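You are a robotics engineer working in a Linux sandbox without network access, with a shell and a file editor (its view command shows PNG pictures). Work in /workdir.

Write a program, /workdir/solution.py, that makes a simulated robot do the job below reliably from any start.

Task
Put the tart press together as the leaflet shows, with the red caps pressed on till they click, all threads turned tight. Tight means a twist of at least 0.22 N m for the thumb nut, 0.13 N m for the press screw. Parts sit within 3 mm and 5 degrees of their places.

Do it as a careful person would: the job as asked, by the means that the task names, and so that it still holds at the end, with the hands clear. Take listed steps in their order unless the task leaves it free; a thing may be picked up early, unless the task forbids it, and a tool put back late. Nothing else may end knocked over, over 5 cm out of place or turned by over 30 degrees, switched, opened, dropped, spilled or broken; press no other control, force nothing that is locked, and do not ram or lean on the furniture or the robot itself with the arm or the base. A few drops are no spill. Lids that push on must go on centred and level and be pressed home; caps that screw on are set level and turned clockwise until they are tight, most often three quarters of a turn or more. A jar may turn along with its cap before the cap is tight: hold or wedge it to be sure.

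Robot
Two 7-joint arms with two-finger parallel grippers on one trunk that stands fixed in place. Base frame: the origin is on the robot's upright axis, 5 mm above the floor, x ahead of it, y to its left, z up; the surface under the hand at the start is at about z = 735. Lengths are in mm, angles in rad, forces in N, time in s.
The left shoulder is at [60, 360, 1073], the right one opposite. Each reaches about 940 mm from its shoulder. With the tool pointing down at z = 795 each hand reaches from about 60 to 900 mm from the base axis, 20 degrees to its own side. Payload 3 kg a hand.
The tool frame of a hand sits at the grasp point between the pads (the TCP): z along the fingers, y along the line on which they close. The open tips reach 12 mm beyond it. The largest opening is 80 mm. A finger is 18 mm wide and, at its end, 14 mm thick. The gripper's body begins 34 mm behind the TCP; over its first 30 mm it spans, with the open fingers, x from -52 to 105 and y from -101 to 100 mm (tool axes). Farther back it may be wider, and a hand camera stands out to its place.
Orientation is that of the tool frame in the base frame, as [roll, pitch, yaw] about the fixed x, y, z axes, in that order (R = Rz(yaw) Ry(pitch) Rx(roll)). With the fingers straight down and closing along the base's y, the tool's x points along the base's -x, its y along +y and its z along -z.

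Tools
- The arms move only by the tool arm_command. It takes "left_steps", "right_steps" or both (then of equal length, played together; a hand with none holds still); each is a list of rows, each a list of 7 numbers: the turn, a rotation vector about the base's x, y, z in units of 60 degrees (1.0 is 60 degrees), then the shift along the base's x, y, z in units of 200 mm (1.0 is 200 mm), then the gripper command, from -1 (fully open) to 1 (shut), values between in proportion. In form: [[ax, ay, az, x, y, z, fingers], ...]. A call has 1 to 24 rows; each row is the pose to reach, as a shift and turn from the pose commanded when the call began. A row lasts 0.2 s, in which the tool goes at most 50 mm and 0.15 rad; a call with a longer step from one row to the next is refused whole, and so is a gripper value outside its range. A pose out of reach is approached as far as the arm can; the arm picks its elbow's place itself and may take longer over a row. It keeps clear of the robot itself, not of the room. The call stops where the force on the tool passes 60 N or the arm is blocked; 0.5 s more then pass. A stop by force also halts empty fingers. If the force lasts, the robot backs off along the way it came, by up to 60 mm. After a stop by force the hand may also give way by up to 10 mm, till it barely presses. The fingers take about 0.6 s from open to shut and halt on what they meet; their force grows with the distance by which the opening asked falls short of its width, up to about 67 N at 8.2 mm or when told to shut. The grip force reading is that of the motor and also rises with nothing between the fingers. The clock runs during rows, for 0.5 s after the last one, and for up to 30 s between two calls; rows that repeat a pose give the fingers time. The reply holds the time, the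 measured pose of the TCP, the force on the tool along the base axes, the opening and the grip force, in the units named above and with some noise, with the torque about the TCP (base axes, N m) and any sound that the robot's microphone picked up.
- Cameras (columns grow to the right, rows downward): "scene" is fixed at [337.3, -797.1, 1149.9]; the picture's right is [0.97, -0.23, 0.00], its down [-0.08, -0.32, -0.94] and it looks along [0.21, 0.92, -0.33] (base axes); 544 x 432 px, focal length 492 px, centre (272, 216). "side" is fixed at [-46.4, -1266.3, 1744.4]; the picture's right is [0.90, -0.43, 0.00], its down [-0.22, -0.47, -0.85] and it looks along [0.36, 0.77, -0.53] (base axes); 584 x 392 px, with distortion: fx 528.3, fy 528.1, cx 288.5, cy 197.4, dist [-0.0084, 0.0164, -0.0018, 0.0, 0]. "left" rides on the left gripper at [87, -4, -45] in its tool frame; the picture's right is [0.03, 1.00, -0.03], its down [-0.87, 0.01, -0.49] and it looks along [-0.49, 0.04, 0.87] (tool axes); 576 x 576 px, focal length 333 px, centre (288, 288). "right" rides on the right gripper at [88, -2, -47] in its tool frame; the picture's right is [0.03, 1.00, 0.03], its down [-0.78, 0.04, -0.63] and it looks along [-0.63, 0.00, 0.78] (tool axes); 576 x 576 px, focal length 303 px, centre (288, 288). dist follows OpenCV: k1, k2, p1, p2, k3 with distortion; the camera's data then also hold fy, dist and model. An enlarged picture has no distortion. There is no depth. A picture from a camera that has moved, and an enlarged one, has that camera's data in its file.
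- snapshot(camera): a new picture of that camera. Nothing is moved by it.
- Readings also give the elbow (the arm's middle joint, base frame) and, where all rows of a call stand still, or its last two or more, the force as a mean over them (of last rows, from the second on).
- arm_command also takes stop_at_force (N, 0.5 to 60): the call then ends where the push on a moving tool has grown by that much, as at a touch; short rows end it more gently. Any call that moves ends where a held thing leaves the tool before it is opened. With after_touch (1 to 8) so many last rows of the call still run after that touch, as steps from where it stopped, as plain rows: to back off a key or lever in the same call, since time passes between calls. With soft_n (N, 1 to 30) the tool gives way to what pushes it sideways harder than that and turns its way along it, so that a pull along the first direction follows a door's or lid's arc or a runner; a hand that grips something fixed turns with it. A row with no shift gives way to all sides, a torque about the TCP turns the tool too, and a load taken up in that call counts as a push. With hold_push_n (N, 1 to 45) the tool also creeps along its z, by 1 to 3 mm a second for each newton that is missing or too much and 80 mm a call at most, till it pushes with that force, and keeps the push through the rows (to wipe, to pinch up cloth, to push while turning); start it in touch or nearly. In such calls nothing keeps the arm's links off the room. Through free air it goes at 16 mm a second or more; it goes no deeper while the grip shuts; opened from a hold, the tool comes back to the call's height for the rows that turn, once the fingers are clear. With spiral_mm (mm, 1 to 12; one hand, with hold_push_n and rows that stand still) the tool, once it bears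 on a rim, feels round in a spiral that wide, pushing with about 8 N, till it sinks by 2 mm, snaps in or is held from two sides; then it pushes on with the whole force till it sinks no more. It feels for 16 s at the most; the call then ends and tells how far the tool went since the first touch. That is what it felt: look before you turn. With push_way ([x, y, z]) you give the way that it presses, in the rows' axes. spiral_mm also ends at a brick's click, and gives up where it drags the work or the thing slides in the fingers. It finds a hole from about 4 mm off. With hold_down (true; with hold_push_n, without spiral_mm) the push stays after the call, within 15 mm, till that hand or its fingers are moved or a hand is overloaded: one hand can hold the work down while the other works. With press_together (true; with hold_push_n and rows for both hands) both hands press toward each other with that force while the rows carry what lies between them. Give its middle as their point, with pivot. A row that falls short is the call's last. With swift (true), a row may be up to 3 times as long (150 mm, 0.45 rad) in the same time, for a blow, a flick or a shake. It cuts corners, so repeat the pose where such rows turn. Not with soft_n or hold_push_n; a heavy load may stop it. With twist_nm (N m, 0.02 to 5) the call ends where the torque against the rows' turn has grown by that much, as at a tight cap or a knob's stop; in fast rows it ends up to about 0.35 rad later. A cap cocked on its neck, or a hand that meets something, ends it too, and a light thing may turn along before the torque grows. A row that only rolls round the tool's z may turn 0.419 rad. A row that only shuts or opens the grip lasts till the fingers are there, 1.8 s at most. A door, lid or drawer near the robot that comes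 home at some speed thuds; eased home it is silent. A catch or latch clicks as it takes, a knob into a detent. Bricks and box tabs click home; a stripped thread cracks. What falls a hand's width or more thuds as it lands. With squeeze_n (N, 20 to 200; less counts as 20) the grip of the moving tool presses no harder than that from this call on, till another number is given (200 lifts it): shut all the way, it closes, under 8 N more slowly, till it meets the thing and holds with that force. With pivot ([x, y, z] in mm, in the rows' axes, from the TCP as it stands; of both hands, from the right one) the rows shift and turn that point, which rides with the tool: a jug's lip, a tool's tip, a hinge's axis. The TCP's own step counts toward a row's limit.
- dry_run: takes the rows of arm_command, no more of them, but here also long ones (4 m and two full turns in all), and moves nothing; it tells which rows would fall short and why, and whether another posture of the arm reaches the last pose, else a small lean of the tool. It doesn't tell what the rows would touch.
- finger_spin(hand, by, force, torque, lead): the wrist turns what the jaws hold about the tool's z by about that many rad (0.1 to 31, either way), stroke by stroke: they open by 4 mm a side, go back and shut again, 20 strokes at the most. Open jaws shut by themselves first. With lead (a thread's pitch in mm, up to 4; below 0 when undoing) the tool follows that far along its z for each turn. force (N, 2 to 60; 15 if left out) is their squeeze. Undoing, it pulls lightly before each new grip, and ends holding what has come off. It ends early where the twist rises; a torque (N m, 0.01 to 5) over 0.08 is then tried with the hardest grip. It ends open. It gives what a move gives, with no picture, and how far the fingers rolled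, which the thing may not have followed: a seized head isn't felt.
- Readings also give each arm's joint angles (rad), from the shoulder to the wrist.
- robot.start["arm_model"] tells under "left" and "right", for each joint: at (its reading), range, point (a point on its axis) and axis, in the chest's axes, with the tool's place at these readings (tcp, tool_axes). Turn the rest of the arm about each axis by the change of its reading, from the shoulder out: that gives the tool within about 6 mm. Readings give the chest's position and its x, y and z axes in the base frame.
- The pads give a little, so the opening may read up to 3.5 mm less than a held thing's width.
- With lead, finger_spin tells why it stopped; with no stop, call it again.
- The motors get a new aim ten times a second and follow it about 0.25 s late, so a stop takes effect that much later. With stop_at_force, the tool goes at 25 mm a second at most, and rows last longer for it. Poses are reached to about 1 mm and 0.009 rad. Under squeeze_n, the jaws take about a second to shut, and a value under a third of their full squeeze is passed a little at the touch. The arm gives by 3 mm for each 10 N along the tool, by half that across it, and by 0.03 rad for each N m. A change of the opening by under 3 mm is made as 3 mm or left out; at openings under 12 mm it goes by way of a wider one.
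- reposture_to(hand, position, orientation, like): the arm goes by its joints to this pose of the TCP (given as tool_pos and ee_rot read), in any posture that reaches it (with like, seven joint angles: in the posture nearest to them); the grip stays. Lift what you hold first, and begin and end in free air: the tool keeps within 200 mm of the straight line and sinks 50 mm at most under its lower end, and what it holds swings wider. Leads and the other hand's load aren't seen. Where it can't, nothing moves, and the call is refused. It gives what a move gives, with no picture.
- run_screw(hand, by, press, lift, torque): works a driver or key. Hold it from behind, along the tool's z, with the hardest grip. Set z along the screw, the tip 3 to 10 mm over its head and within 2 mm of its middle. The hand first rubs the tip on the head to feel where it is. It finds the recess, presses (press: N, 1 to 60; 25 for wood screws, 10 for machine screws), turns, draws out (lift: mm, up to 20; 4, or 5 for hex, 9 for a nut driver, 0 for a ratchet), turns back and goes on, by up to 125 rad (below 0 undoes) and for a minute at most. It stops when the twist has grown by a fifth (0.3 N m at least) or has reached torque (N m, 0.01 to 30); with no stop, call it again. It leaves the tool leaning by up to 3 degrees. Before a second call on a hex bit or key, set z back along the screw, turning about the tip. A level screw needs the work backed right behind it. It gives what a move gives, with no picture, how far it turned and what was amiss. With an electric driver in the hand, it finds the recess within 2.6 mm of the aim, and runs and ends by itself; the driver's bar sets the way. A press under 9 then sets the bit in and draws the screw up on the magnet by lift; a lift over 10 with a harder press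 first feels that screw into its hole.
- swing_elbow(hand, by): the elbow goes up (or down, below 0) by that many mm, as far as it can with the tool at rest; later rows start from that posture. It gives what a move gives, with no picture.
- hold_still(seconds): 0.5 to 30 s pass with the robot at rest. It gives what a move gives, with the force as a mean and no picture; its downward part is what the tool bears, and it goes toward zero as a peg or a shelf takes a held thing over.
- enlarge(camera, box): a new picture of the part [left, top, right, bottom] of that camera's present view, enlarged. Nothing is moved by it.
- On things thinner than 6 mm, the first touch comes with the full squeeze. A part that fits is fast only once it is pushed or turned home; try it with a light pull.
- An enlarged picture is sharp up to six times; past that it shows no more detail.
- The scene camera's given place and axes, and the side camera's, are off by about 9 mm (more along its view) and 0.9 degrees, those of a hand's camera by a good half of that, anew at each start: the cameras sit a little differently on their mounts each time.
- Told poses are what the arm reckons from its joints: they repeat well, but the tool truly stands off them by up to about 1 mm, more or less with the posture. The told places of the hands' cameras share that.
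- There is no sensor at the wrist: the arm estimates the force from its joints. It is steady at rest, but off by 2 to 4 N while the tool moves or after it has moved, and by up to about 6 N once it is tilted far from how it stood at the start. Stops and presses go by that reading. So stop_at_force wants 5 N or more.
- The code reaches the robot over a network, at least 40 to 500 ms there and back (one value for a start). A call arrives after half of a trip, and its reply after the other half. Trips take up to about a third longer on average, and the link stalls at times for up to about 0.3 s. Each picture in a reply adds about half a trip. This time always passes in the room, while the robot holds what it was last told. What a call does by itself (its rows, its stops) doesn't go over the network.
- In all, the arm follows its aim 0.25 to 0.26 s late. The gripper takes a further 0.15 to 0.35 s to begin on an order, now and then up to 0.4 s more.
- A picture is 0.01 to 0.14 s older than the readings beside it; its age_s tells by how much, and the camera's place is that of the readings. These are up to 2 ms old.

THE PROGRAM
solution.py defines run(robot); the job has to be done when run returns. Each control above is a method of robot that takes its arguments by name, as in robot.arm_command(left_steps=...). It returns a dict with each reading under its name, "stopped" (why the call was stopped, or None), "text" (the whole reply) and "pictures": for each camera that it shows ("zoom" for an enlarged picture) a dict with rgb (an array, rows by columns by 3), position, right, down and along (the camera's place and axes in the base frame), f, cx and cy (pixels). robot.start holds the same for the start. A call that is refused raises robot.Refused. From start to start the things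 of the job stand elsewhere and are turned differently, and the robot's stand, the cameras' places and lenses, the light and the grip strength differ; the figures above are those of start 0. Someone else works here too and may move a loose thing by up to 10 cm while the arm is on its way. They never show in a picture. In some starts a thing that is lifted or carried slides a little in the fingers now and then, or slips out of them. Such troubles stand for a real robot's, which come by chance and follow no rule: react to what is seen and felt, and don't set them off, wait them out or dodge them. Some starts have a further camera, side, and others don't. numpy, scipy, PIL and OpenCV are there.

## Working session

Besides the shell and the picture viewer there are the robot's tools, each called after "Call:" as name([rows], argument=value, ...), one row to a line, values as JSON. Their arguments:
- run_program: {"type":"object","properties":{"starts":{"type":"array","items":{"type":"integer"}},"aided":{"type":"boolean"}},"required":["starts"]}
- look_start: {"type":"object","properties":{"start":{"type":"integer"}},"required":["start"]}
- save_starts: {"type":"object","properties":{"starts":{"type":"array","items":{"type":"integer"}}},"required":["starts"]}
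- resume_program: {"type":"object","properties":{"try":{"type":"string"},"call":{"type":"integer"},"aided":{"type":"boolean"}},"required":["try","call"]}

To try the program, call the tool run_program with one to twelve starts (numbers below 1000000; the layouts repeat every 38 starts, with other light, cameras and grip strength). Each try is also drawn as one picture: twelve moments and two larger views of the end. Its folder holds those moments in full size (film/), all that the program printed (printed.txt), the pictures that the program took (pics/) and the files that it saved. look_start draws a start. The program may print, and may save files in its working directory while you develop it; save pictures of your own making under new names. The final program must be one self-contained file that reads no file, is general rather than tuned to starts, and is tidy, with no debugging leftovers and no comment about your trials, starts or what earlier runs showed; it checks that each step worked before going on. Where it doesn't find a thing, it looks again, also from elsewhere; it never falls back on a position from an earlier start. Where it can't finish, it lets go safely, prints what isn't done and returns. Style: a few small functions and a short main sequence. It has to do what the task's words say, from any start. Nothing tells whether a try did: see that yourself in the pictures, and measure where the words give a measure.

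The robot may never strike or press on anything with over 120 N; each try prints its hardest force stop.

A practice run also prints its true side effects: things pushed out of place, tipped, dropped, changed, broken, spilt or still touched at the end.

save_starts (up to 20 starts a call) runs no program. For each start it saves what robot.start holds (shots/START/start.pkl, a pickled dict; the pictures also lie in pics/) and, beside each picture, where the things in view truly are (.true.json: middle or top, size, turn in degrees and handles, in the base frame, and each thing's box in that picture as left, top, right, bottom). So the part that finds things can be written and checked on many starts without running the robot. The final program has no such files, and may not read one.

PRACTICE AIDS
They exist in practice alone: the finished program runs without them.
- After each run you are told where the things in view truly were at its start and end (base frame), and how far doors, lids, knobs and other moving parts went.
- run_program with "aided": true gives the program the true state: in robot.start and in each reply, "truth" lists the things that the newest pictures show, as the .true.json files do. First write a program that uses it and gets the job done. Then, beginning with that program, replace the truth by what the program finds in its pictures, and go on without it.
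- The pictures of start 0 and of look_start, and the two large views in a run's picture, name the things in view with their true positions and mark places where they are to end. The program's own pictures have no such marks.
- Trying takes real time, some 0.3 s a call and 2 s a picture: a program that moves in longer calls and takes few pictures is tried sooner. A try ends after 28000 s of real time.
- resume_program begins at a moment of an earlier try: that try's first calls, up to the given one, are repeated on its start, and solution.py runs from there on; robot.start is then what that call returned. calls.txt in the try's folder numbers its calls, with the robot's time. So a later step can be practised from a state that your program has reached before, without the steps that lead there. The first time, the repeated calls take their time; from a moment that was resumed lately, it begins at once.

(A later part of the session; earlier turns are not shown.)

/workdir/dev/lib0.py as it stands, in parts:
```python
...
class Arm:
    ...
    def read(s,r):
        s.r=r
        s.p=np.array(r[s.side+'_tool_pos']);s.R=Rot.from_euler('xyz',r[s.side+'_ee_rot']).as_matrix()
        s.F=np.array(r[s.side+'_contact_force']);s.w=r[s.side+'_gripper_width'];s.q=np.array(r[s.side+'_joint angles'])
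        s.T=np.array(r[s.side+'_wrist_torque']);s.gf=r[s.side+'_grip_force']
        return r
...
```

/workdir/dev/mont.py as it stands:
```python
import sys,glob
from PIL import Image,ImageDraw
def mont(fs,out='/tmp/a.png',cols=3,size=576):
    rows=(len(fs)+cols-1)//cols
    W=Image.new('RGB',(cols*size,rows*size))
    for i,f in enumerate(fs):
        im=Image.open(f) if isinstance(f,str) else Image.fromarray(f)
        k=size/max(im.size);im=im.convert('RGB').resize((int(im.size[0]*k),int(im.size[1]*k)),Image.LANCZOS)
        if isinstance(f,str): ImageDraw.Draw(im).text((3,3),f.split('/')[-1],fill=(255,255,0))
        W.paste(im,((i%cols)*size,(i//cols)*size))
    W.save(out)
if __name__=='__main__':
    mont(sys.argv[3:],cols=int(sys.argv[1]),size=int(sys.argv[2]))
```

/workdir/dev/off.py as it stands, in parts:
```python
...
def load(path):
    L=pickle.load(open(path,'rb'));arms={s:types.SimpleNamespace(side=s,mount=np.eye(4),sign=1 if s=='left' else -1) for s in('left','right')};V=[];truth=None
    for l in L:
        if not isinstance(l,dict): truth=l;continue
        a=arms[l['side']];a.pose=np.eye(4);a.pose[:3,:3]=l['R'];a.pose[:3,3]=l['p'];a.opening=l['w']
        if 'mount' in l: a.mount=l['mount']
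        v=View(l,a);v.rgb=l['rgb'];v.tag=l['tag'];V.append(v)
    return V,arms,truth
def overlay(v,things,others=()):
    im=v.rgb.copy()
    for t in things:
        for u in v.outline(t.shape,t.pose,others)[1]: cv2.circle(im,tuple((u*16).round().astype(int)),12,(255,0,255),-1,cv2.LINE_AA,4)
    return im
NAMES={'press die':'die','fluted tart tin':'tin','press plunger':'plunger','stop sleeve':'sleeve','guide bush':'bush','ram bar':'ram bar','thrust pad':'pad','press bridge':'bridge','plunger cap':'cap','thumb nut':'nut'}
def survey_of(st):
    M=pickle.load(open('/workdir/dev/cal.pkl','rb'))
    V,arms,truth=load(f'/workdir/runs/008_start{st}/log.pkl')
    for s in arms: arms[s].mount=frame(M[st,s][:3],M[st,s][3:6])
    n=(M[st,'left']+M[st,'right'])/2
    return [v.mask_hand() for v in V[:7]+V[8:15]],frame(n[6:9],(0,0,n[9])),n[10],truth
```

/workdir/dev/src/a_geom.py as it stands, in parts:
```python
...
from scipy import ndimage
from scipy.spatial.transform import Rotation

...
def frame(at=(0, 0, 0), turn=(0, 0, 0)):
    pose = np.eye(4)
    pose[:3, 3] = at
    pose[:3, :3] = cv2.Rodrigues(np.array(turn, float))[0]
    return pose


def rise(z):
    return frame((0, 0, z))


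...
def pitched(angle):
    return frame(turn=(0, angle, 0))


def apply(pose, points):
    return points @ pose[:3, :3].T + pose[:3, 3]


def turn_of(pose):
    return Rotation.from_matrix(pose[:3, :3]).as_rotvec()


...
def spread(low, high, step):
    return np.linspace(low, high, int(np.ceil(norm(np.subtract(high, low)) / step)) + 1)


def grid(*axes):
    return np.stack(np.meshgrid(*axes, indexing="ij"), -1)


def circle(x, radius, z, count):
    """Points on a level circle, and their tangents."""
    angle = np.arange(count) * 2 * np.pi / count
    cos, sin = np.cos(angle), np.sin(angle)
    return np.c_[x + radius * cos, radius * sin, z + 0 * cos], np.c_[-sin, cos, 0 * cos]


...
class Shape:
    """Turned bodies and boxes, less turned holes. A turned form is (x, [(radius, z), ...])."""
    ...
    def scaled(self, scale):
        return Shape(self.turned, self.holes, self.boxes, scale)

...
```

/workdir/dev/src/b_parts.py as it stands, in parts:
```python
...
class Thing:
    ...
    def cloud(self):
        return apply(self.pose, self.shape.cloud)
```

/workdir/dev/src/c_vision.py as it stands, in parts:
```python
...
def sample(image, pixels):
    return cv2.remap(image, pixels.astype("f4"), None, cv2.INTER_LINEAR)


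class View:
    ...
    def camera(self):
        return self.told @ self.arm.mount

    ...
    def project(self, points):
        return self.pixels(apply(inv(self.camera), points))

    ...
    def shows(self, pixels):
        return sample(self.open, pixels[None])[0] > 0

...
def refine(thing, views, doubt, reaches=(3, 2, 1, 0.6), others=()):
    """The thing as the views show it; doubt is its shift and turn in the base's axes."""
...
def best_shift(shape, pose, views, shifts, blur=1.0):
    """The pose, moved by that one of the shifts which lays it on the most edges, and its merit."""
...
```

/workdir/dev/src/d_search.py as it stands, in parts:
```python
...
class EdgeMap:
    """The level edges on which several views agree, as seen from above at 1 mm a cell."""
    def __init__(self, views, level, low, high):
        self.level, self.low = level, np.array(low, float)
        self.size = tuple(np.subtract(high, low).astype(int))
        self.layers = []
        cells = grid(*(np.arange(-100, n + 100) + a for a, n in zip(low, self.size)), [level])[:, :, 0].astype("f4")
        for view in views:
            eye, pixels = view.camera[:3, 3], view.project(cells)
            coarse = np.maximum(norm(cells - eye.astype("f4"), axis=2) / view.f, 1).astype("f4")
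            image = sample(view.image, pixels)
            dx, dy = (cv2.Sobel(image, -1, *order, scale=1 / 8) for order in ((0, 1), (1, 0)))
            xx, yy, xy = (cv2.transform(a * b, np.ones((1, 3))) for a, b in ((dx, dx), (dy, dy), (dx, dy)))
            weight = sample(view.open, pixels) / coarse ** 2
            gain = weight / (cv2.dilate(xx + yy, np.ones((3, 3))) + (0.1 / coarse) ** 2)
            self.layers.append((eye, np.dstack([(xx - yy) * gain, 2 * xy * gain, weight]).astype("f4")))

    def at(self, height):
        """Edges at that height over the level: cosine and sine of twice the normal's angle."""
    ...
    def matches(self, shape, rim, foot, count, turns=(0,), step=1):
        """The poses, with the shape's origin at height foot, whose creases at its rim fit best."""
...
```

View /tmp/a.png

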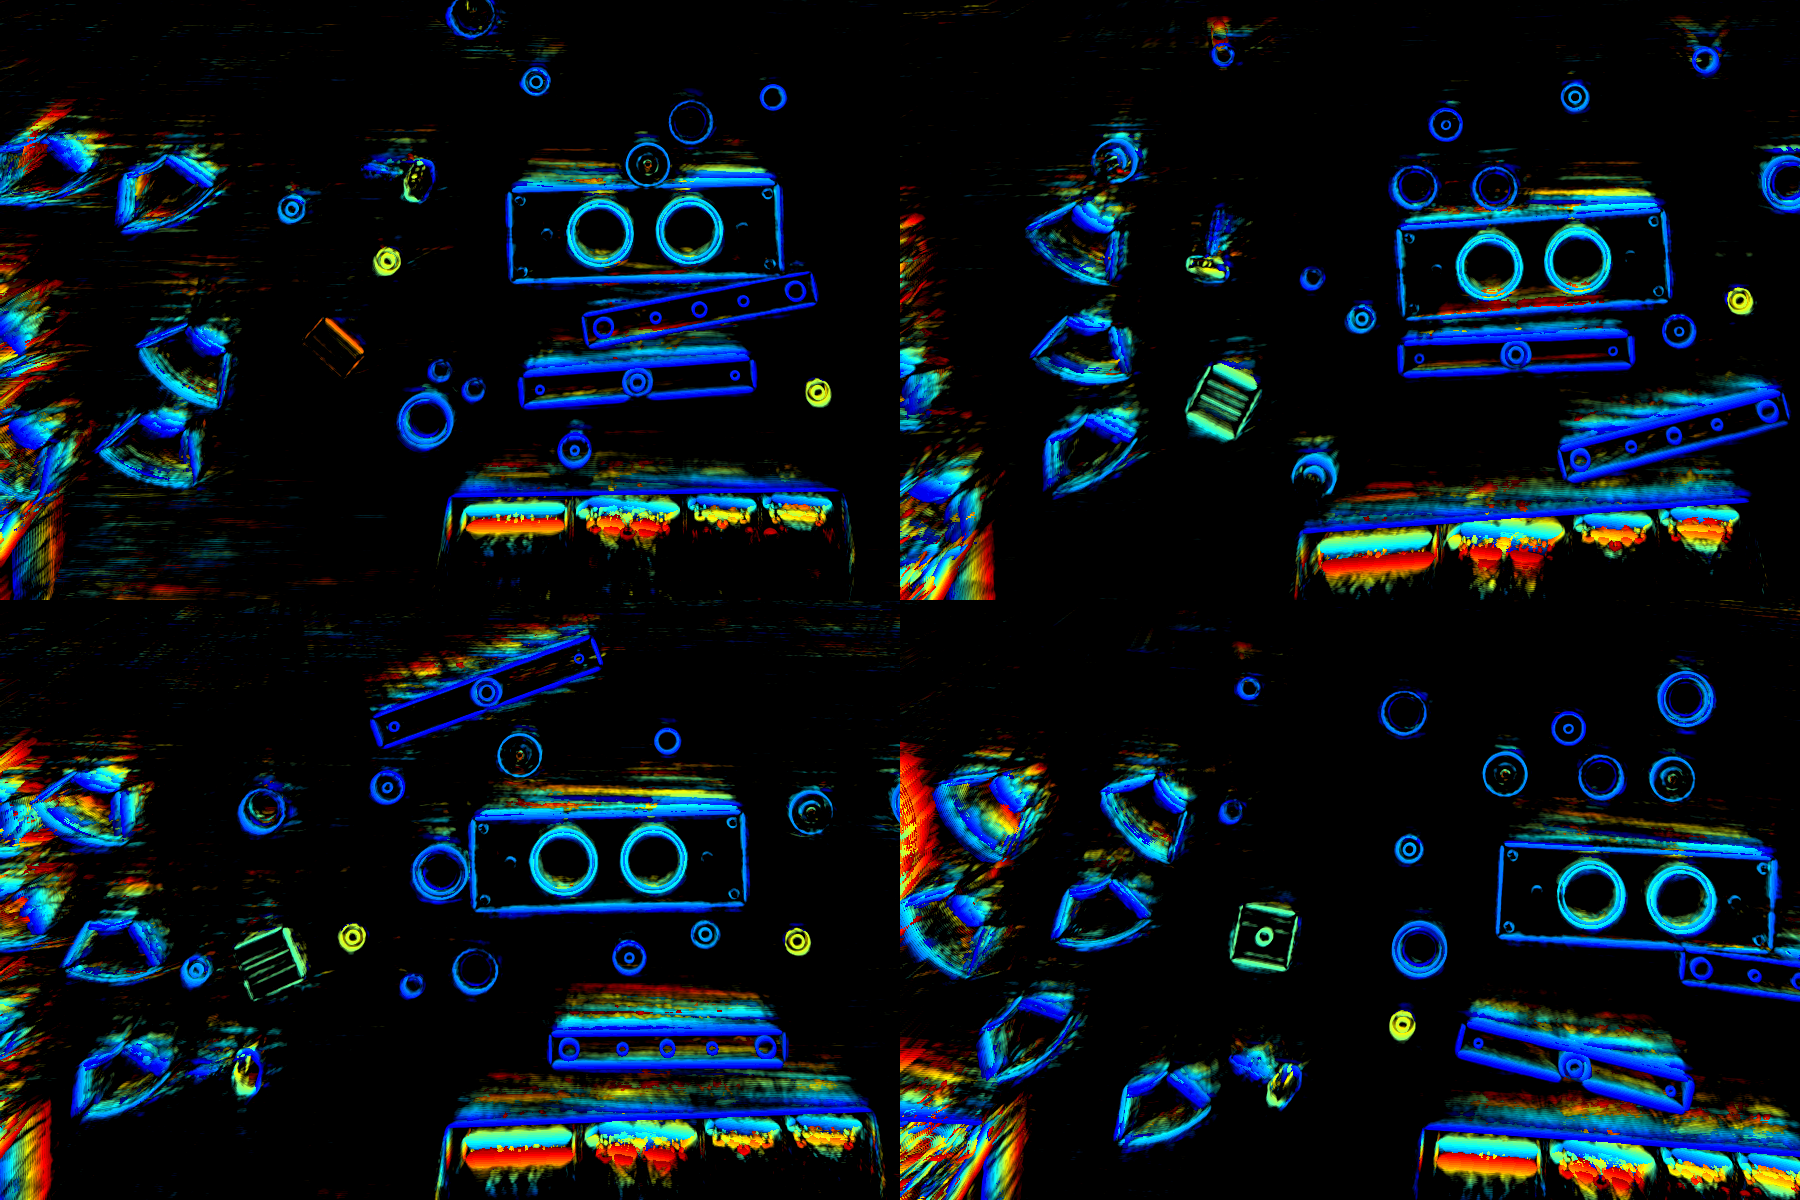

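```bash
cd /workdir && cat > /tmp/t.py <<'E'
exec(open('/workdir/dev/off.py').read())
ims=[]
def nearest(vs,at,n=3): return sorted([v for v in vs if v.shows(v.project(at[None]))[0]],key=lambda v:norm(v.camera[:3,3]-at))[:n]
for st in (0,1,3,5,6,8,10,11):
    vs,base,s,truth=survey_of(st);table=base[2,3]-20*s
    E=EdgeMap(vs,table,(260,-620),(1060,800))
    out=[]
    for dims in ((64,64,40),(64,40,64)):
        sh=Shape(boxes=[((-dims[0]/2,-dims[1]/2,0),(dims[0]/2,dims[1]/2,dims[2]))],scale=s)
        for p,m in E.matches(sh,dims[2]*s,0,4,np.arange(0,np.pi,.08),2):
            nv=nearest(vs,p[:3,3])
            t=refine(Thing('b',sh,p),nv,(3,3,0,0,0,.1),(3,2,1))
            out.append((round(m+t.score,2),round(float(m),2),t.at[:2].round(),dims,t,nv))
    out.sort(key=lambda o:-o[0]);t,nv=out[0][4:]
    n,sc=fit(lambda n:[(v,t.shape,t.pose@frame((n[0],n[1],0),(0,0,n[2]))@np.diag([*n[3:],1])) for v in nv],[0,0,0,1,1,1],(3,2,1,.6),np.ones(6)*3)
    print(st,round(s,3),[o[:3] for o in out[:3]],n[3:]*out[0][3],round(sc,2))
    foot=Shape(boxes=[((0,-197,-5),(.5,197,0))])
    card=Shape(boxes=[((0,-197,0),(.5,197,286))])
    o=[]
    for p,m in E.matches(foot,0,2,8,np.arange(-.3,.3,.015),2):
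        t=Thing('l',card,p@pitched(.553));nv=nearest(vs,t.cloud.mean(0),4)
        if not nv: continue
        t.pose,mm=best_shift(card,t.pose,nv,spread(-60,60,2)[:,None]*p[:3,1],2)
        t=refine(t,nv,(5,5,0,0,.05,.05),(6,4,2,1))
        o.append((round(t.score,2),round(float(m),2),round(mm,2),t.at.round(),turn_of(t.pose),t,nv))
    o.sort(key=lambda x:-x[2]);t,nv=o[0][5:]
    n,sc=fit(lambda n:[(v,t.shape,t.pose@frame(n[:3],n[3:6])@np.diag([1,*n[6:],1])) for v in nv],[0]*6+[1,1],(10,6,3,2,1,.6),np.ones(8)*3)
    print('   leaf',[x[:5] for x in o[:2]],n,round(sc,2))
    print('   wall',[(p[:2,3],turn_of(p)[2].round(2),round(float(m),2)) for p,m in E.matches(Shape(boxes=[((-300,0,-5),(300,.5,0))]),0,0,3,np.arange(-.2,.2,.01),2)])
    ims.append(overlay(vs[2],[t,out[0][4]]))
mont(ims,cols=4,size=450)
E
python3 /tmp/t.py | sed 's/np.float..//g;s/array//g'
```

```text
0 0.931 [((0.65), 0.18, ([902., -80.])), ((0.58), 0.18, ([ 866., -122.])), ((0.57), 0.18, ([866.,  17.]))] [64.93 37.85 64.69] 0.5
   leaf [((0.6), 0.38, (0.5), ([1044.,  384.,  734.]), ([-0.01,  0.52,  0.03])), ((0.57), 0.44, (0.47), ([1044.,  383.,  734.]), ([-0.01,  0.53,  0.03]))] [ 0.26  0.22 -0.18  0.   -0.04 -0.01  0.99  1.  ] 0.66
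   wall [(([664., 580.]), (0.03), 0.45), (([730., 582.]), (0.03), 0.45), (([598., 578.]), (0.03), 0.45)]
1 0.993 [((0.6), 0.2, ([995., 577.])), ((0.59), 0.19, ([858., -70.])), ((0.59), 0.21, ([1022.,  598.]))] [51.79 39.27 63.09] 0.46
   leaf [((0.41), 0.52, (0.44), ([819.,  29., 748.]), ([-0.  ,  0.53,  0.01])), ((0.42), 0.52, (0.4), ([818.,  51., 749.]), ([-0.  ,  0.54,  0.01]))] [-3.68  0.97  2.72 -0.   -0.01  0.    0.99  0.98] 0.69
   wall [(([656., 578.]), (0.05), 0.45), (([692., 580.]), (0.05), 0.45), (([620., 576.]), (0.05), 0.45)]
3 0.95 [((0.73), 0.22, ([ 716., -231.])), ((0.71), 0.25, ([902., -70.])), ((0.71), 0.21, ([ 906., -118.]))] [65.14 65.08 37.25] 0.66
   leaf [((0.58), 0.5, (0.42), ([877.,  45., 746.]), ([-0.02,  0.55,  0.09])), ((0.62), 0.5, (0.42), ([876.,  53., 746.]), ([-0.02,  0.55,  0.09]))] [ 0.17 -2.99 -0.08 -0.    0.01 -0.01  1.02  1.  ] 0.61
   wall [(([670., 604.]), (0.1), 0.4), (([690., 606.]), (0.1), 0.4), (([628., 600.]), (0.1), 0.39)]
5 0.925 [((0.69), 0.19, ([1026.,  560.])), ((0.66), 0.29, ([ 758., -295.])), ((0.62), 0.21, ([ 908., -115.]))] [66.24 40.2  63.16] 0.51
   leaf [((0.52), 0.43, (0.41), ([878.,  32., 734.]), ([-0.02,  0.55,  0.07])), ((0.44), 0.43, (0.37), ([879.,  10., 734.]), ([-0.02,  0.55,  0.07]))] [ 0.8   0.26 -0.45 -0.01 -0.01 -0.01  0.99  0.99] 0.51
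   wall [(([734., 576.]), (0.07), 0.34), (([554., 564.]), (0.07), 0.34), (([758., 578.]), (0.07), 0.34)]
6 0.939 [((0.64), 0.22, ([ 721., -349.])), ((0.64), 0.26, ([ 901., -122.])), ((0.63), 0.25, ([896., -76.]))] [63.71 61.84 42.33] 0.47
   leaf [((0.52), 0.49, (0.45), ([879.,  42., 747.]), ([-0.01,  0.61,  0.04])), ((0.57), 0.47, (0.45), ([880.,  44., 744.]), ([-0.01,  0.57,  0.04]))] [ 0.71  0.65 -0.36  0.01 -0.02  0.01  1.01  0.97] 0.64
   wall [(([572., 540.]), (0.02), 0.42), (([732., 544.]), (0.02), 0.42), (([642., 542.]), (0.02), 0.41)]
8 0.954 [((0.77), 0.2, ([324., 480.])), ((0.71), 0.18, ([324., 482.])), ((0.69), 0.19, ([ 858., -247.]))] [64.49 40.   63.11] 0.56
   leaf [((0.48), 0.5, (0.45), ([805., -94., 742.]), ([ 0.  ,  0.57, -0.01])), ((0.37), 0.37, (0.28), ([272., 279., 740.]), ([ 0.03,  0.55, -0.11]))] [-0.94 -0.3   0.66 -0.   -0.01 -0.01  0.99  1.01] 0.67
   wall [(([666., 498.]), (-0.1), 0.41), (([764., 488.]), (-0.1), 0.41), (([648., 500.]), (-0.1), 0.41)]
10 0.994 [((0.75), 0.2, ([906., -73.])), ((0.72), 0.2, ([ 625., -304.])), ((0.7), 0.18, ([310., 521.]))] [64.73 39.28 63.36] 0.57
   leaf [((0.42), 0.48, (0.47), ([857.,  23., 739.]), ([-0.  ,  0.55,  0.01])), ((0.45), 0.4, (0.38), ([1030.,  406.,  740.]), ([-0.01,  0.56,  0.04]))] [-3.2   1.88  1.93 -0.   -0.03 -0.01  1.    0.98] 0.57
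   wall [(([668., 598.]), (0.05), 0.47), (([702., 600.]), (0.05), 0.47), (([632., 596.]), (0.05), 0.46)]
11 0.943 [((0.75), 0.27, ([901., -52.])), ((0.71), 0.27, ([904., -12.])), ((0.69), 0.19, ([942.,  -8.]))] [63.82 40.33 66.97] 0.56
   leaf [((0.57), 0.53, (0.46), ([904.,  98., 752.]), ([ 0.02,  0.59, -0.07])), ((0.57), 0.51, (0.45), ([904.,  98., 751.]), ([ 0.02,  0.59, -0.07]))] [-1.21 -0.24  0.51  0.   -0.06  0.    0.99  1.  ] 0.9
   wall [(([732., 666.]), (-0.05), 0.47), (([772., 664.]), (-0.05), 0.47), (([696., 668.]), (-0.05), 0.47)]
```

View /tmp/a.png

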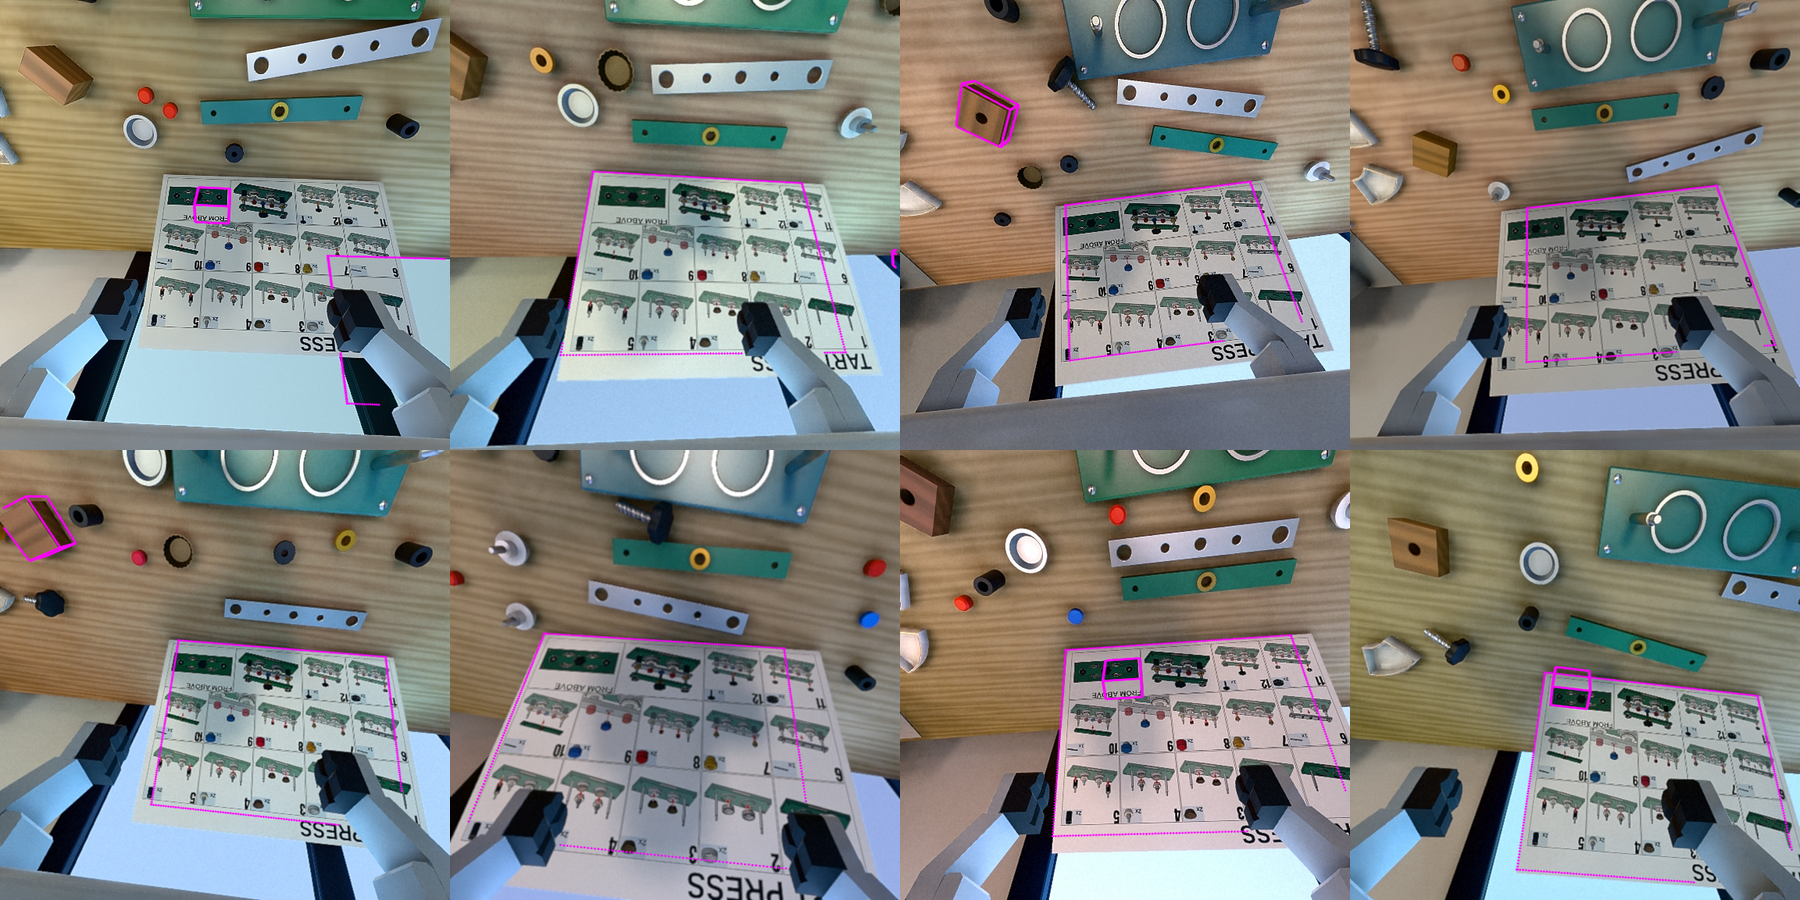

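```bash
cd /workdir && cat > dev/src/f_find.py <<'E'
COLOURS = {"grey": (5.1, -0.05, -0.1), "dark": (4, -0.05, 0.05), "brass": (4.7, 0.2, 1), "red": (4.35, 1.1, 0.1),
           "blue": (4.55, -0.9, -0.6), "green": (4.45, -0.9, 0.05), "wood": (4.5, 0.3, 0.4)}
TO_HUES = np.array([[1 / 3, 1 / 3, 1 / 3], [1, -1, 0], [0, 1, -1]]).T     # from the logarithms of red, green, blue


def nearest_views(views, points, count=3):
    showing = [view for view in views if view.shows(view.project(points)).mean() > 0.7]
    return sorted(showing, key=lambda view: norm(view.camera[:3, 3] - points.mean(0)))[:count]


def colour_miss(thing, views, colour):
    points = (thing.cloud * 0.85 + thing.cloud.mean(0) * 0.15)[None]
    seen = np.median([np.median(sample(view.image, view.project(points))[0], 0) for view in views], 0)
    return max(norm(seen @ TO_HUES - COLOURS[colour]) - 0.4, 0)


def judged(thing, views, colour, doubt):
    """The thing refined on its nearest views and scored by its edges and colour."""
    views = nearest_views(views, thing.cloud)
    if views:
        thing = refine(thing, views, doubt, (3, 2, 1))
        thing.score -= 0.5 * colour_miss(thing, views, colour)
    return thing


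def find_standing(edges, name, shape, rim, colour, count=6):
    turns, step = (np.arange(0, np.pi, 0.035), 2) if shape.boxes else ((0,), 1)
    for pose, merit in edges.matches(shape, rim, 0, count, turns, step):
        thing = judged(Thing(name, shape, pose), edges.views, colour, (3, 3, 0, 0, 0, 0.05 * bool(shape.boxes)))
        thing.score += merit
        yield thing


def resting_poses(shape):
    """The ways in which a turned part can lie, with its middle over the origin."""
    form = shape.turned[0][1]
    hull = ConvexHull(np.vstack([form, form * (-1, 1)]))
    for (a, b), (x, z, offset) in zip(hull.points[hull.simplices], hull.equations):
        if norm(a - b) > 8 and x > -1e-6 and z > -0.99:
            pose = rise(-offset) @ pitched(np.arctan2(x, -z))
            yield frame((-apply(pose, shape.cloud)[:, 0].mean(), 0, 0)) @ pose


def find_lying(edges, name, shape, colour, known, count=3):
    """A turned part on its side or head, sought at the unexplained spots of its colour."""
    cells = grid(*(np.arange(0, n, 3) + a for a, n in zip(edges.low, edges.size)),
                 [edges.level + 0.8 * min(shape.radius, shape.height)])[:, :, 0]
    miss, seen = 0.5, 0.2
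    for view in edges.views:
        pixels = view.project(cells)
        shown = sample(view.open, pixels)
        miss, seen = miss + shown * norm(sample(view.image, pixels) @ TO_HUES - COLOURS[colour], axis=2), seen + shown
    miss = ndimage.gaussian_filter(miss / seen, 1.5)
    miss[cKDTree(known[:, :2]).query(cells[..., :2], distance_upper_bound=8)[0] < 8] = np.inf
    spots = np.argwhere(miss == ndimage.minimum_filter(miss, 15))
    for spot in sorted(map(tuple, spots), key=lambda cell: miss[cell])[:count]:
        views, shifts = nearest_views(edges.views, cells[spot][None]), level_shifts(14, 2)
        for rest in resting_poses(shape):
            pose, _ = max((best_shift(shape, frame((*cells[spot][:2], edges.level), (0, 0, turn)) @ rest, views, shifts, 2)
                           for turn in np.arange(0, 6.28 * abs(rest[0, 2]) ** 0.01, 0.314)), key=lambda found: found[1])
            thing = judged(Thing(name, shape, pose), views, colour, (3, 3, 0.5, 0.02, 0.02, 0.3))
            thing.m=_
            yield thing


def find_leaflet(edges, scale):
    foot, card = (Shape(boxes=[((0, -212, low), (0.5, 212, high))], scale=scale) for low, high in ((-5, 0), (0, 307)))
    found = []
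    for pose, merit in edges.matches(foot, 0, 2, 25, np.arange(-0.3, 0.3, 0.015), 2):
        pose = pose @ pitched(0.553)
        views = nearest_views(edges.views, apply(pose, card.cloud), 4)
        pose, outline = best_shift(card, pose, views, spread(-60, 60, 2)[:, None] * pose[:3, 1], 3)
        found.append(Thing("leaflet", card, pose, merit + outline))
    print('  leaf',sorted([(round(float(t.score),2),int(t.at[0])) for t in found])[::-1][:8])
    return max(found, key=lambda thing: thing.score)


def find_wall(views, table):
    """The pose of the table's left edge, where the wall rises; y points into the wall."""
    edges = EdgeMap(views, table, (330, 400), (930, 850))
    return edges.matches(Shape(boxes=[((-280, 0, -5), (280, 0.5, 0))]), 0, 0, 1, np.arange(-0.2, 0.2, 0.01), 2)[0][0]


def overlap(one, other):
    """The share of one thing's top view that lies in the other's."""
    return np.mean(cKDTree(other.cloud[:, :2]).query(one.cloud[:, :2])[0] < 4)


def pick_out(found, names, known=()):
    """The best of the things found, one for each name, no two in one place."""
    names, chosen = list(names), []
    for thing in sorted(found, key=lambda thing: -thing.score):
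        if thing.name in names and all(max(overlap(thing, other), overlap(other, thing)) < 0.4 for other in [*known, *chosen]):
            names.remove(thing.name)
            chosen.append(thing)
    return chosen


E
python3 - <<'E'
p='/workdir/dev/src/a_geom.py';s=open(p).read()
s=s.replace("from scipy.spatial.transform","from scipy.spatial import ConvexHull, cKDTree\nfrom scipy.spatial.transform")
s=s.replace('''def circle(x,''','''def level_shifts(reach, step):
    return grid(spread(-reach, reach, step), spread(-reach, reach, step), [0]).reshape(-1, 3)


def circle(x,''')
open(p,'w').write(s)
p='/workdir/dev/src/d_search.py';s=open(p).read()
s=s.replace("self.level, self.low = level, np.array(low, float)","self.views, self.level, self.low = views, level, np.array(low, float)")
open(p,'w').write(s)
E
cat > /tmp/t.py <<'E'
exec(open('/workdir/dev/off.py').read())
ims=[]
for st in (0,1,3,5,6,8,10,11):
    vs,base,s,truth=survey_of(st);table=base[2,3]-20*s
    t0=time.time()
    E=EdgeMap(vs,table,*WORK_AREA);B=Thing('base',SHAPES['base'].scaled(s),base)
    leaf=find_leaflet(E,s);wall=find_wall(vs,table);t1=time.time()
    found=[t for n,k in KINDS.items() if n!='screw' for t in find_standing(E,n,SHAPES[n].scaled(s),k.rim*s,k.colour,8)]
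    names=[n for n,k in KINDS.items() for _ in k.seats]
    parts=pick_out(found,names,[B,leaf]);t2=time.time()
    rest=pick_out(found,names*3,[B,leaf]+parts)
    bad=[x['name'] for x in truth if not any(NAMES[x['name']]==t.name and norm(t.at[:2]-x['centre'][:2])<3 for t in parts)]
    print(st,len(parts),bad,[(t.name,round(float(t.score),2)) for t in parts[-3:]],'|',[(t.name,round(float(t.score),2)) for t in rest[:3]],wall[:2,3])
    sc=sorted(find_lying(E,'screw',SHAPES['screw'].scaled(s),'dark',np.vstack([t.cloud for t in [B,leaf]+parts])),key=lambda t:-t.score);t3=time.time()
    print('  screw',[(t.at[:2].round(),t.pose[2,2].round(2),round(float(t.score),2),round(float(t.m),2)) for t in sc[:5]])
    bl=[t for d in((64,64,40),(64,40,64)) for t in find_standing(E,'block',Shape(boxes=[((-d[0]/2,-d[1]/2,0),(d[0]/2,d[1]/2,d[2]))],scale=s),d[2]*s,'wood',20)]
    bl=pick_out(bl,['block']*3,[B,leaf,sc[0]]+parts)
    print('  block',[(t.at[:2].round(),round(t.shape.height),round(float(t.score),2)) for t in bl],np.diff([t0,t1,t2,t3,time.time()]))
    for t in (sc[0],bl[0]):
        v=nearest_views(vs,t.cloud)[0];u=v.project(t.cloud.mean(0)).astype(int).clip(70,506)
        ims.append(overlay(v,[t])[u[1]-70:u[1]+70,u[0]-70:u[0]+70])
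mont(ims,cols=6,size=280)
E
python3 /tmp/t.py | sed 's/np.float..//g;s/array//g'
```

```text
  leaf [(1.23, 1040), (1.15, 1040), (1.0, 856), (0.74, 268), (0.72, 728), (0.72, 264), (0.71, 727), (0.71, 727)]
0 17 [] [('plunger', 1.07), ('ram bar', 1.03), ('tin', 0.99)] | [('sleeve', 0.57), ('sleeve', 0.53), ('sleeve', 0.52)] [658. 580.]
  screw [(([ 527., -258.]), (0.3), 0.49, 0.53), (([1045.,  553.]), (0.31), 0.43, 0.38), (([1071.,  554.]), (0.0), 0.42, 0.43), (([1028.,  539.]), (0.01), 0.42, 0.42), (([1005.,  582.]), (-1.0), 0.38, 0.32)]
  block [(([ 706., -284.]), 60, 0.6), (([278., 498.]), 60, 0.6), (([ 870., -128.]), 37, 0.59)] [3.84 6.93 2.63 4.17]
  leaf [(1.09, 818), (1.08, 818), (0.82, 820), (0.81, 999), (0.74, 719), (0.72, 728), (0.71, 719), (0.7, 727)]
1 17 [] [('plunger', 1.0), ('plunger', 1.0), ('tin', 0.86)] | [] [652. 578.]
  screw [(([ 660., -378.]), (-1.0), 0.41, 0.41), (([ 707., -390.]), (0.01), 0.4, 0.42), (([ 703., -387.]), (0.3), 0.38, 0.48), (([999., 533.]), (0.31), 0.37, 0.34), (([1028.,  556.]), (0.0), 0.36, 0.44)]
  block [(([306., 502.]), 40, 0.68), (([ 671., -323.]), 40, 0.58), (([ 939., -502.]), 40, 0.57)] [3.94 6.44 2.54 3.9 ]
  leaf [(0.95, 878), (0.93, 878), (0.93, 878), (0.91, 878), (0.89, 876), (0.87, 300), (0.86, 876), (0.86, 302)]
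3 17 [] [('ram bar', 1.09), ('bridge', 1.07), ('plunger', 1.0)] | [] [652. 602.]
  screw [(([713., -72.]), (0.3), 0.52, 0.52), (([675., -96.]), (-1.0), 0.51, 0.46), (([1084., -629.]), (0.3), 0.49, 0.28), (([1023.,  573.]), (0.0), 0.45, 0.41), (([1075., -646.]), (0.0), 0.45, 0.32)]
  block [(([ 716., -231.]), 38, 0.72), (([ 279., -334.]), 38, 0.58), (([281., 498.]), 61, 0.55)] [3.6  6.91 3.   4.59]
  leaf [(0.9, 882), (0.89, 882), (0.88, 882), (0.86, 882), (0.81, 278), (0.8, 292), (0.8, 277), (0.79, 316)]
5 17 [] [('sleeve', 1.06), ('ram bar', 1.02), ('plunger', 0.89)] | [('sleeve', 0.7)] [650. 570.]
  screw [(([1032.,  544.]), (0.0), 0.43, 0.37), (([1055.,  558.]), (0.3), 0.42, 0.43), (([1016.,  588.]), (-1.0), 0.35, 0.27), (([1057.,  557.]), (0.29), 0.35, 0.34), (([599., 423.]), (0.3), 0.34, 0.3)]
  block [(([294., 495.]), 37, 0.71), (([ 758., -295.]), 37, 0.68), (([871., 176.]), 59, 0.64)] [4.12 8.39 3.2  4.73]
  leaf [(1.0, 881), (0.96, 882), (0.96, 881), (0.88, 878), (0.87, 885), (0.8, 295), (0.77, 290), (0.77, 282)]
6 17 [] [('tin', 1.12), ('plunger', 1.12), ('plunger', 1.04)] | [('sleeve', 0.04), ('sleeve', 0.02)] [652. 542.]
  screw [(([1073.,  510.]), (0.3), 0.53, 0.41), (([1054.,  541.]), (-1.0), 0.53, 0.33), (([1055.,  490.]), (-0.01), 0.51, 0.34), (([1036.,  530.]), (-1.0), 0.46, 0.25), (([ 840., -434.]), (0.29), 0.43, 0.4)]
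  block [(([294., 472.]), 60, 0.77), (([ 261., -342.]), 38, 0.77), (([ 263., -404.]), 38, 0.63)] [4.86 8.17 2.88 4.77]
  leaf [(1.08, 805), (0.69, 275), (0.68, 265), (0.67, 276), (0.67, 274), (0.66, 521), (0.66, 274), (0.65, 740)]
8 17 [] [('tin', 0.96), ('bush', 0.91), ('ram bar', 0.91)] | [] [606. 504.]
  screw [(([ 622., -151.]), (0.29), 0.53, 0.61), (([1086.,  406.]), (0.3), 0.45, 0.35), (([ 633., -113.]), (-1.0), 0.4, 0.5), (([1056.,  451.]), (-1.0), 0.39, 0.29), (([682., -38.]), (0.01), 0.37, 0.47)]
  block [(([324., 480.]), 61, 0.75), (([ 634., -446.]), 38, 0.58), (([267., 415.]), 61, 0.53)] [4.37 7.37 3.19 4.2 ]
  leaf [(1.12, 858), (1.08, 856), (0.88, 1029), (0.87, 1028), (0.85, 1028), (0.81, 268), (0.8, 276), (0.8, 270)]
10 17 [] [('ram bar', 1.07), ('plunger', 1.01), ('plunger', 1.0)] | [('sleeve', 0.66), ('sleeve', 0.12), ('tin', 0.05)] [630. 596.]
  screw [(([1005.,  556.]), (0.01), 0.5, 0.36), (([1032.,  580.]), (0.3), 0.41, 0.33), (([1048., -587.]), (0.3), 0.4, 0.26), (([993., 600.]), (-1.0), 0.39, 0.28), (([ 944., -613.]), (-0.0), 0.3, 0.26)]
  block [(([310., 521.]), 40, 0.69), (([ 623., -305.]), 40, 0.65), (([933., 549.]), 40, 0.57)] [4.55 7.21 3.1  4.43]
  leaf [(1.16, 906), (1.11, 906), (1.1, 905), (1.09, 906), (1.06, 906), (0.96, 903), (0.9, 907), (0.83, 322)]
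11 17 [] [('ram bar', 1.04), ('tin', 1.03), ('tin', 0.76)] | [('sleeve', 0.31)] [654. 670.]
  screw [(([ 811., -282.]), (-0.0), 0.42, 0.52), (([ 829., -293.]), (0.29), 0.39, 0.54), (([ 844., -246.]), (-1.0), 0.36, 0.41), (([659., 256.]), (0.01), 0.26, 0.39), (([747., 283.]), (0.3), 0.24, 0.38)]
  block [(([ 694., -254.]), 38, 0.67), (([ 274., -351.]), 60, 0.6), (([938., 568.]), 60, 0.58)] [4.44 7.23 3.14 4.64]
```

View /tmp/a.png

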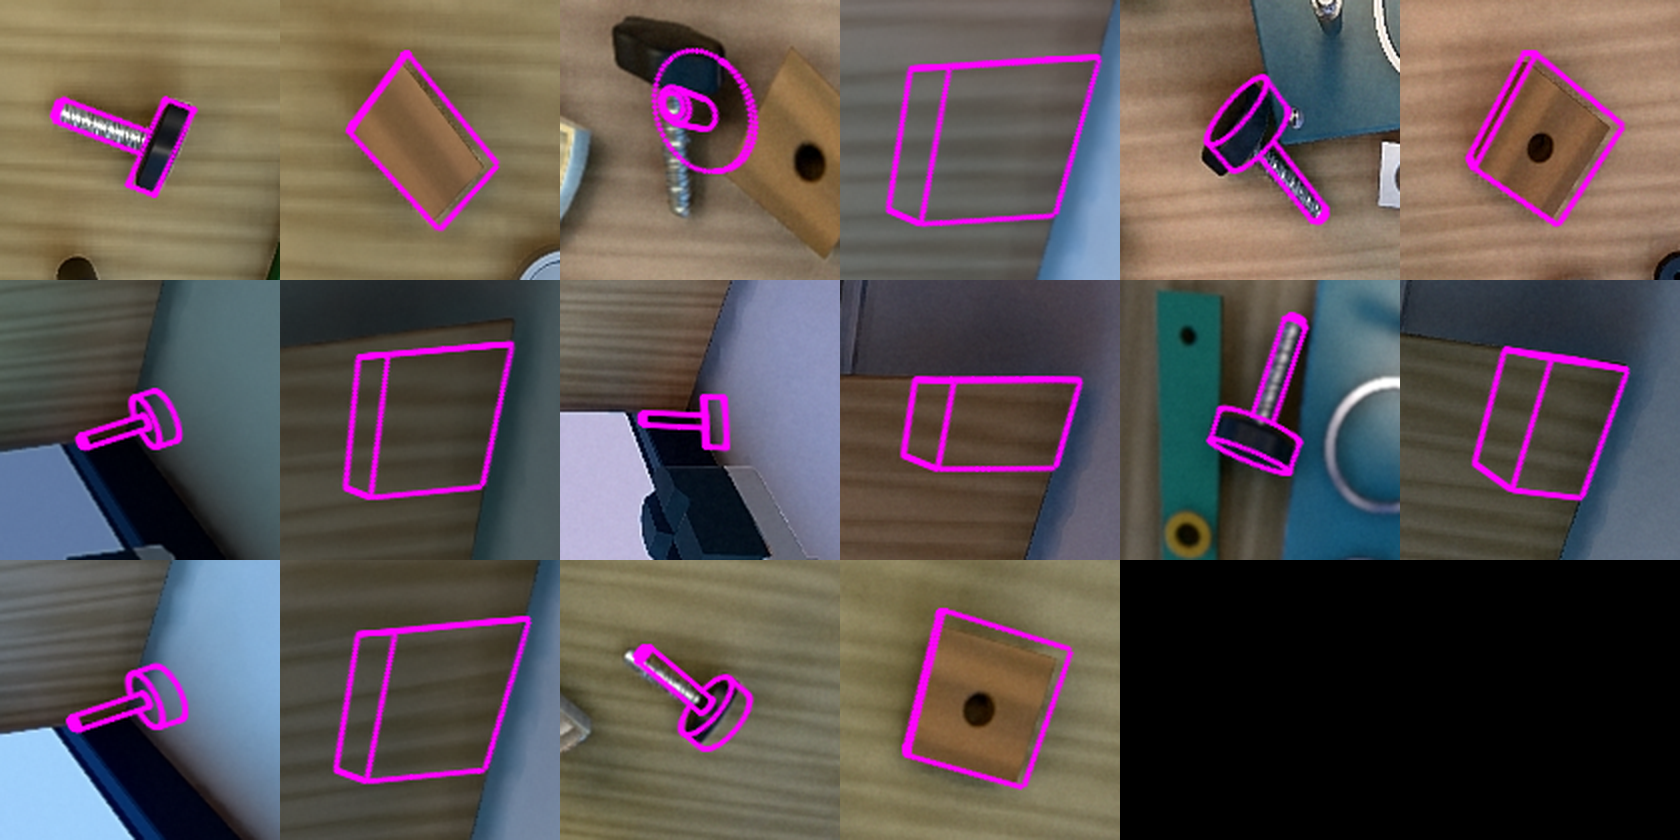

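```bash
cd /workdir && cat > /tmp/t2.py <<'E'
exec(open('/workdir/dev/off.py').read())
V,arms,truth=load('runs/006_start0/log.pkl')
print([(i,v.tag) for i,v in enumerate(V)])
arms['right'].mount=frame((-4.74,3.62,3.04),np.array((1.16,1.15,-4.83))/1000)
P=np.array([535,-225,750.]);ims=[]
for v in V:
    u=v.project(P[None])
    if v.shows(u)[0] and v.f/norm(v.camera[:3,3]-P)>3.5: ims.append((255*(v.rgb/255)**.7).astype('u1'))
mont(ims[:3],cols=3,size=576)
E
python3 /tmp/t2.py
```

```text
[(0, 'base'), (1, 'zbase'), (2, 'zbase'), (3, 'zbase'), (4, 'zbase'), (5, 'base'), (6, 'zbase'), (7, 'zbase'), (8, 'zbase'), (9, 'zbase'), (10, 'base'), (11, 'zbase'), (12, 'zbase'), (13, 'zbase'), (14, 'zbase'), (15, 'base'), (16, 'zbase'), (17, 'zbase'), (18, 'zbase'), (19, 'zbase'), (20, 'base'), (21, 'zbase'), (22, 'zbase'), (23, 'zbase'), (24, 'zbase'), (25, 'base'), (26, 'zbase'), (27, 'zbase'), (28, 'zbase'), (29, 'zbase'), (30, 'f80'), (31, 'f80'), (32, 'f80'), (33, 'f20'), (34, 'f20'), (35, 'tin'), (36, 'ztin'), (37, 'tin'), (38, 'ztin'), (39, 'tin'), (40, 'ztin'), (41, 'bush'), (42, 'zbush'), (43, 'bush'), (44, 'zbush'), (45, 'bush'), (46, 'zbush'), (47, 'screw'), (48, 'zscrew'), (49, 'screw'), (50, 'zscrew'), (51, 'screw'), (52, 'zscrew'), (53, 'sleeve'), (54, 'zsleeve'), (55, 'sleeve'), (56, 'zsleeve'), (57, 'sleeve'), (58, 'zsleeve'), (59, 'die'), (60, 'zdie'), (61, 'die'), (62, 'zdie'), (63, 'cap'), (64, 'zcap'), (65, 'cap'), (66, 'zcap'), (67, 'nut'), (68, 'znut'), (69, 'nut'), (70, 'znut'), (71, 'bridge'), (72, 'zbridge'), (73, 'zbridge'), (74, 'zbridge'), (75, 'zbridge'), (76, 'bridge'), (77, 'zbridge'), (78, 'bar'), (79, 'zbar'), (80, 'zbar'), (81, 'zbar'), (82, 'zbar'), (83, 'bar'), (84, 'zbar'), (85, 'plunger'), (86, 'zplunger'), (87, 'plunger'), (88, 'zplunger'), (89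, 'plunger'), (90, 'zplunger'), (91, 'pad'), (92, 'zpad'), (93, 'pad'), (94, 'zpad'), (95, 'pad'), (96, 'zpad')]
```

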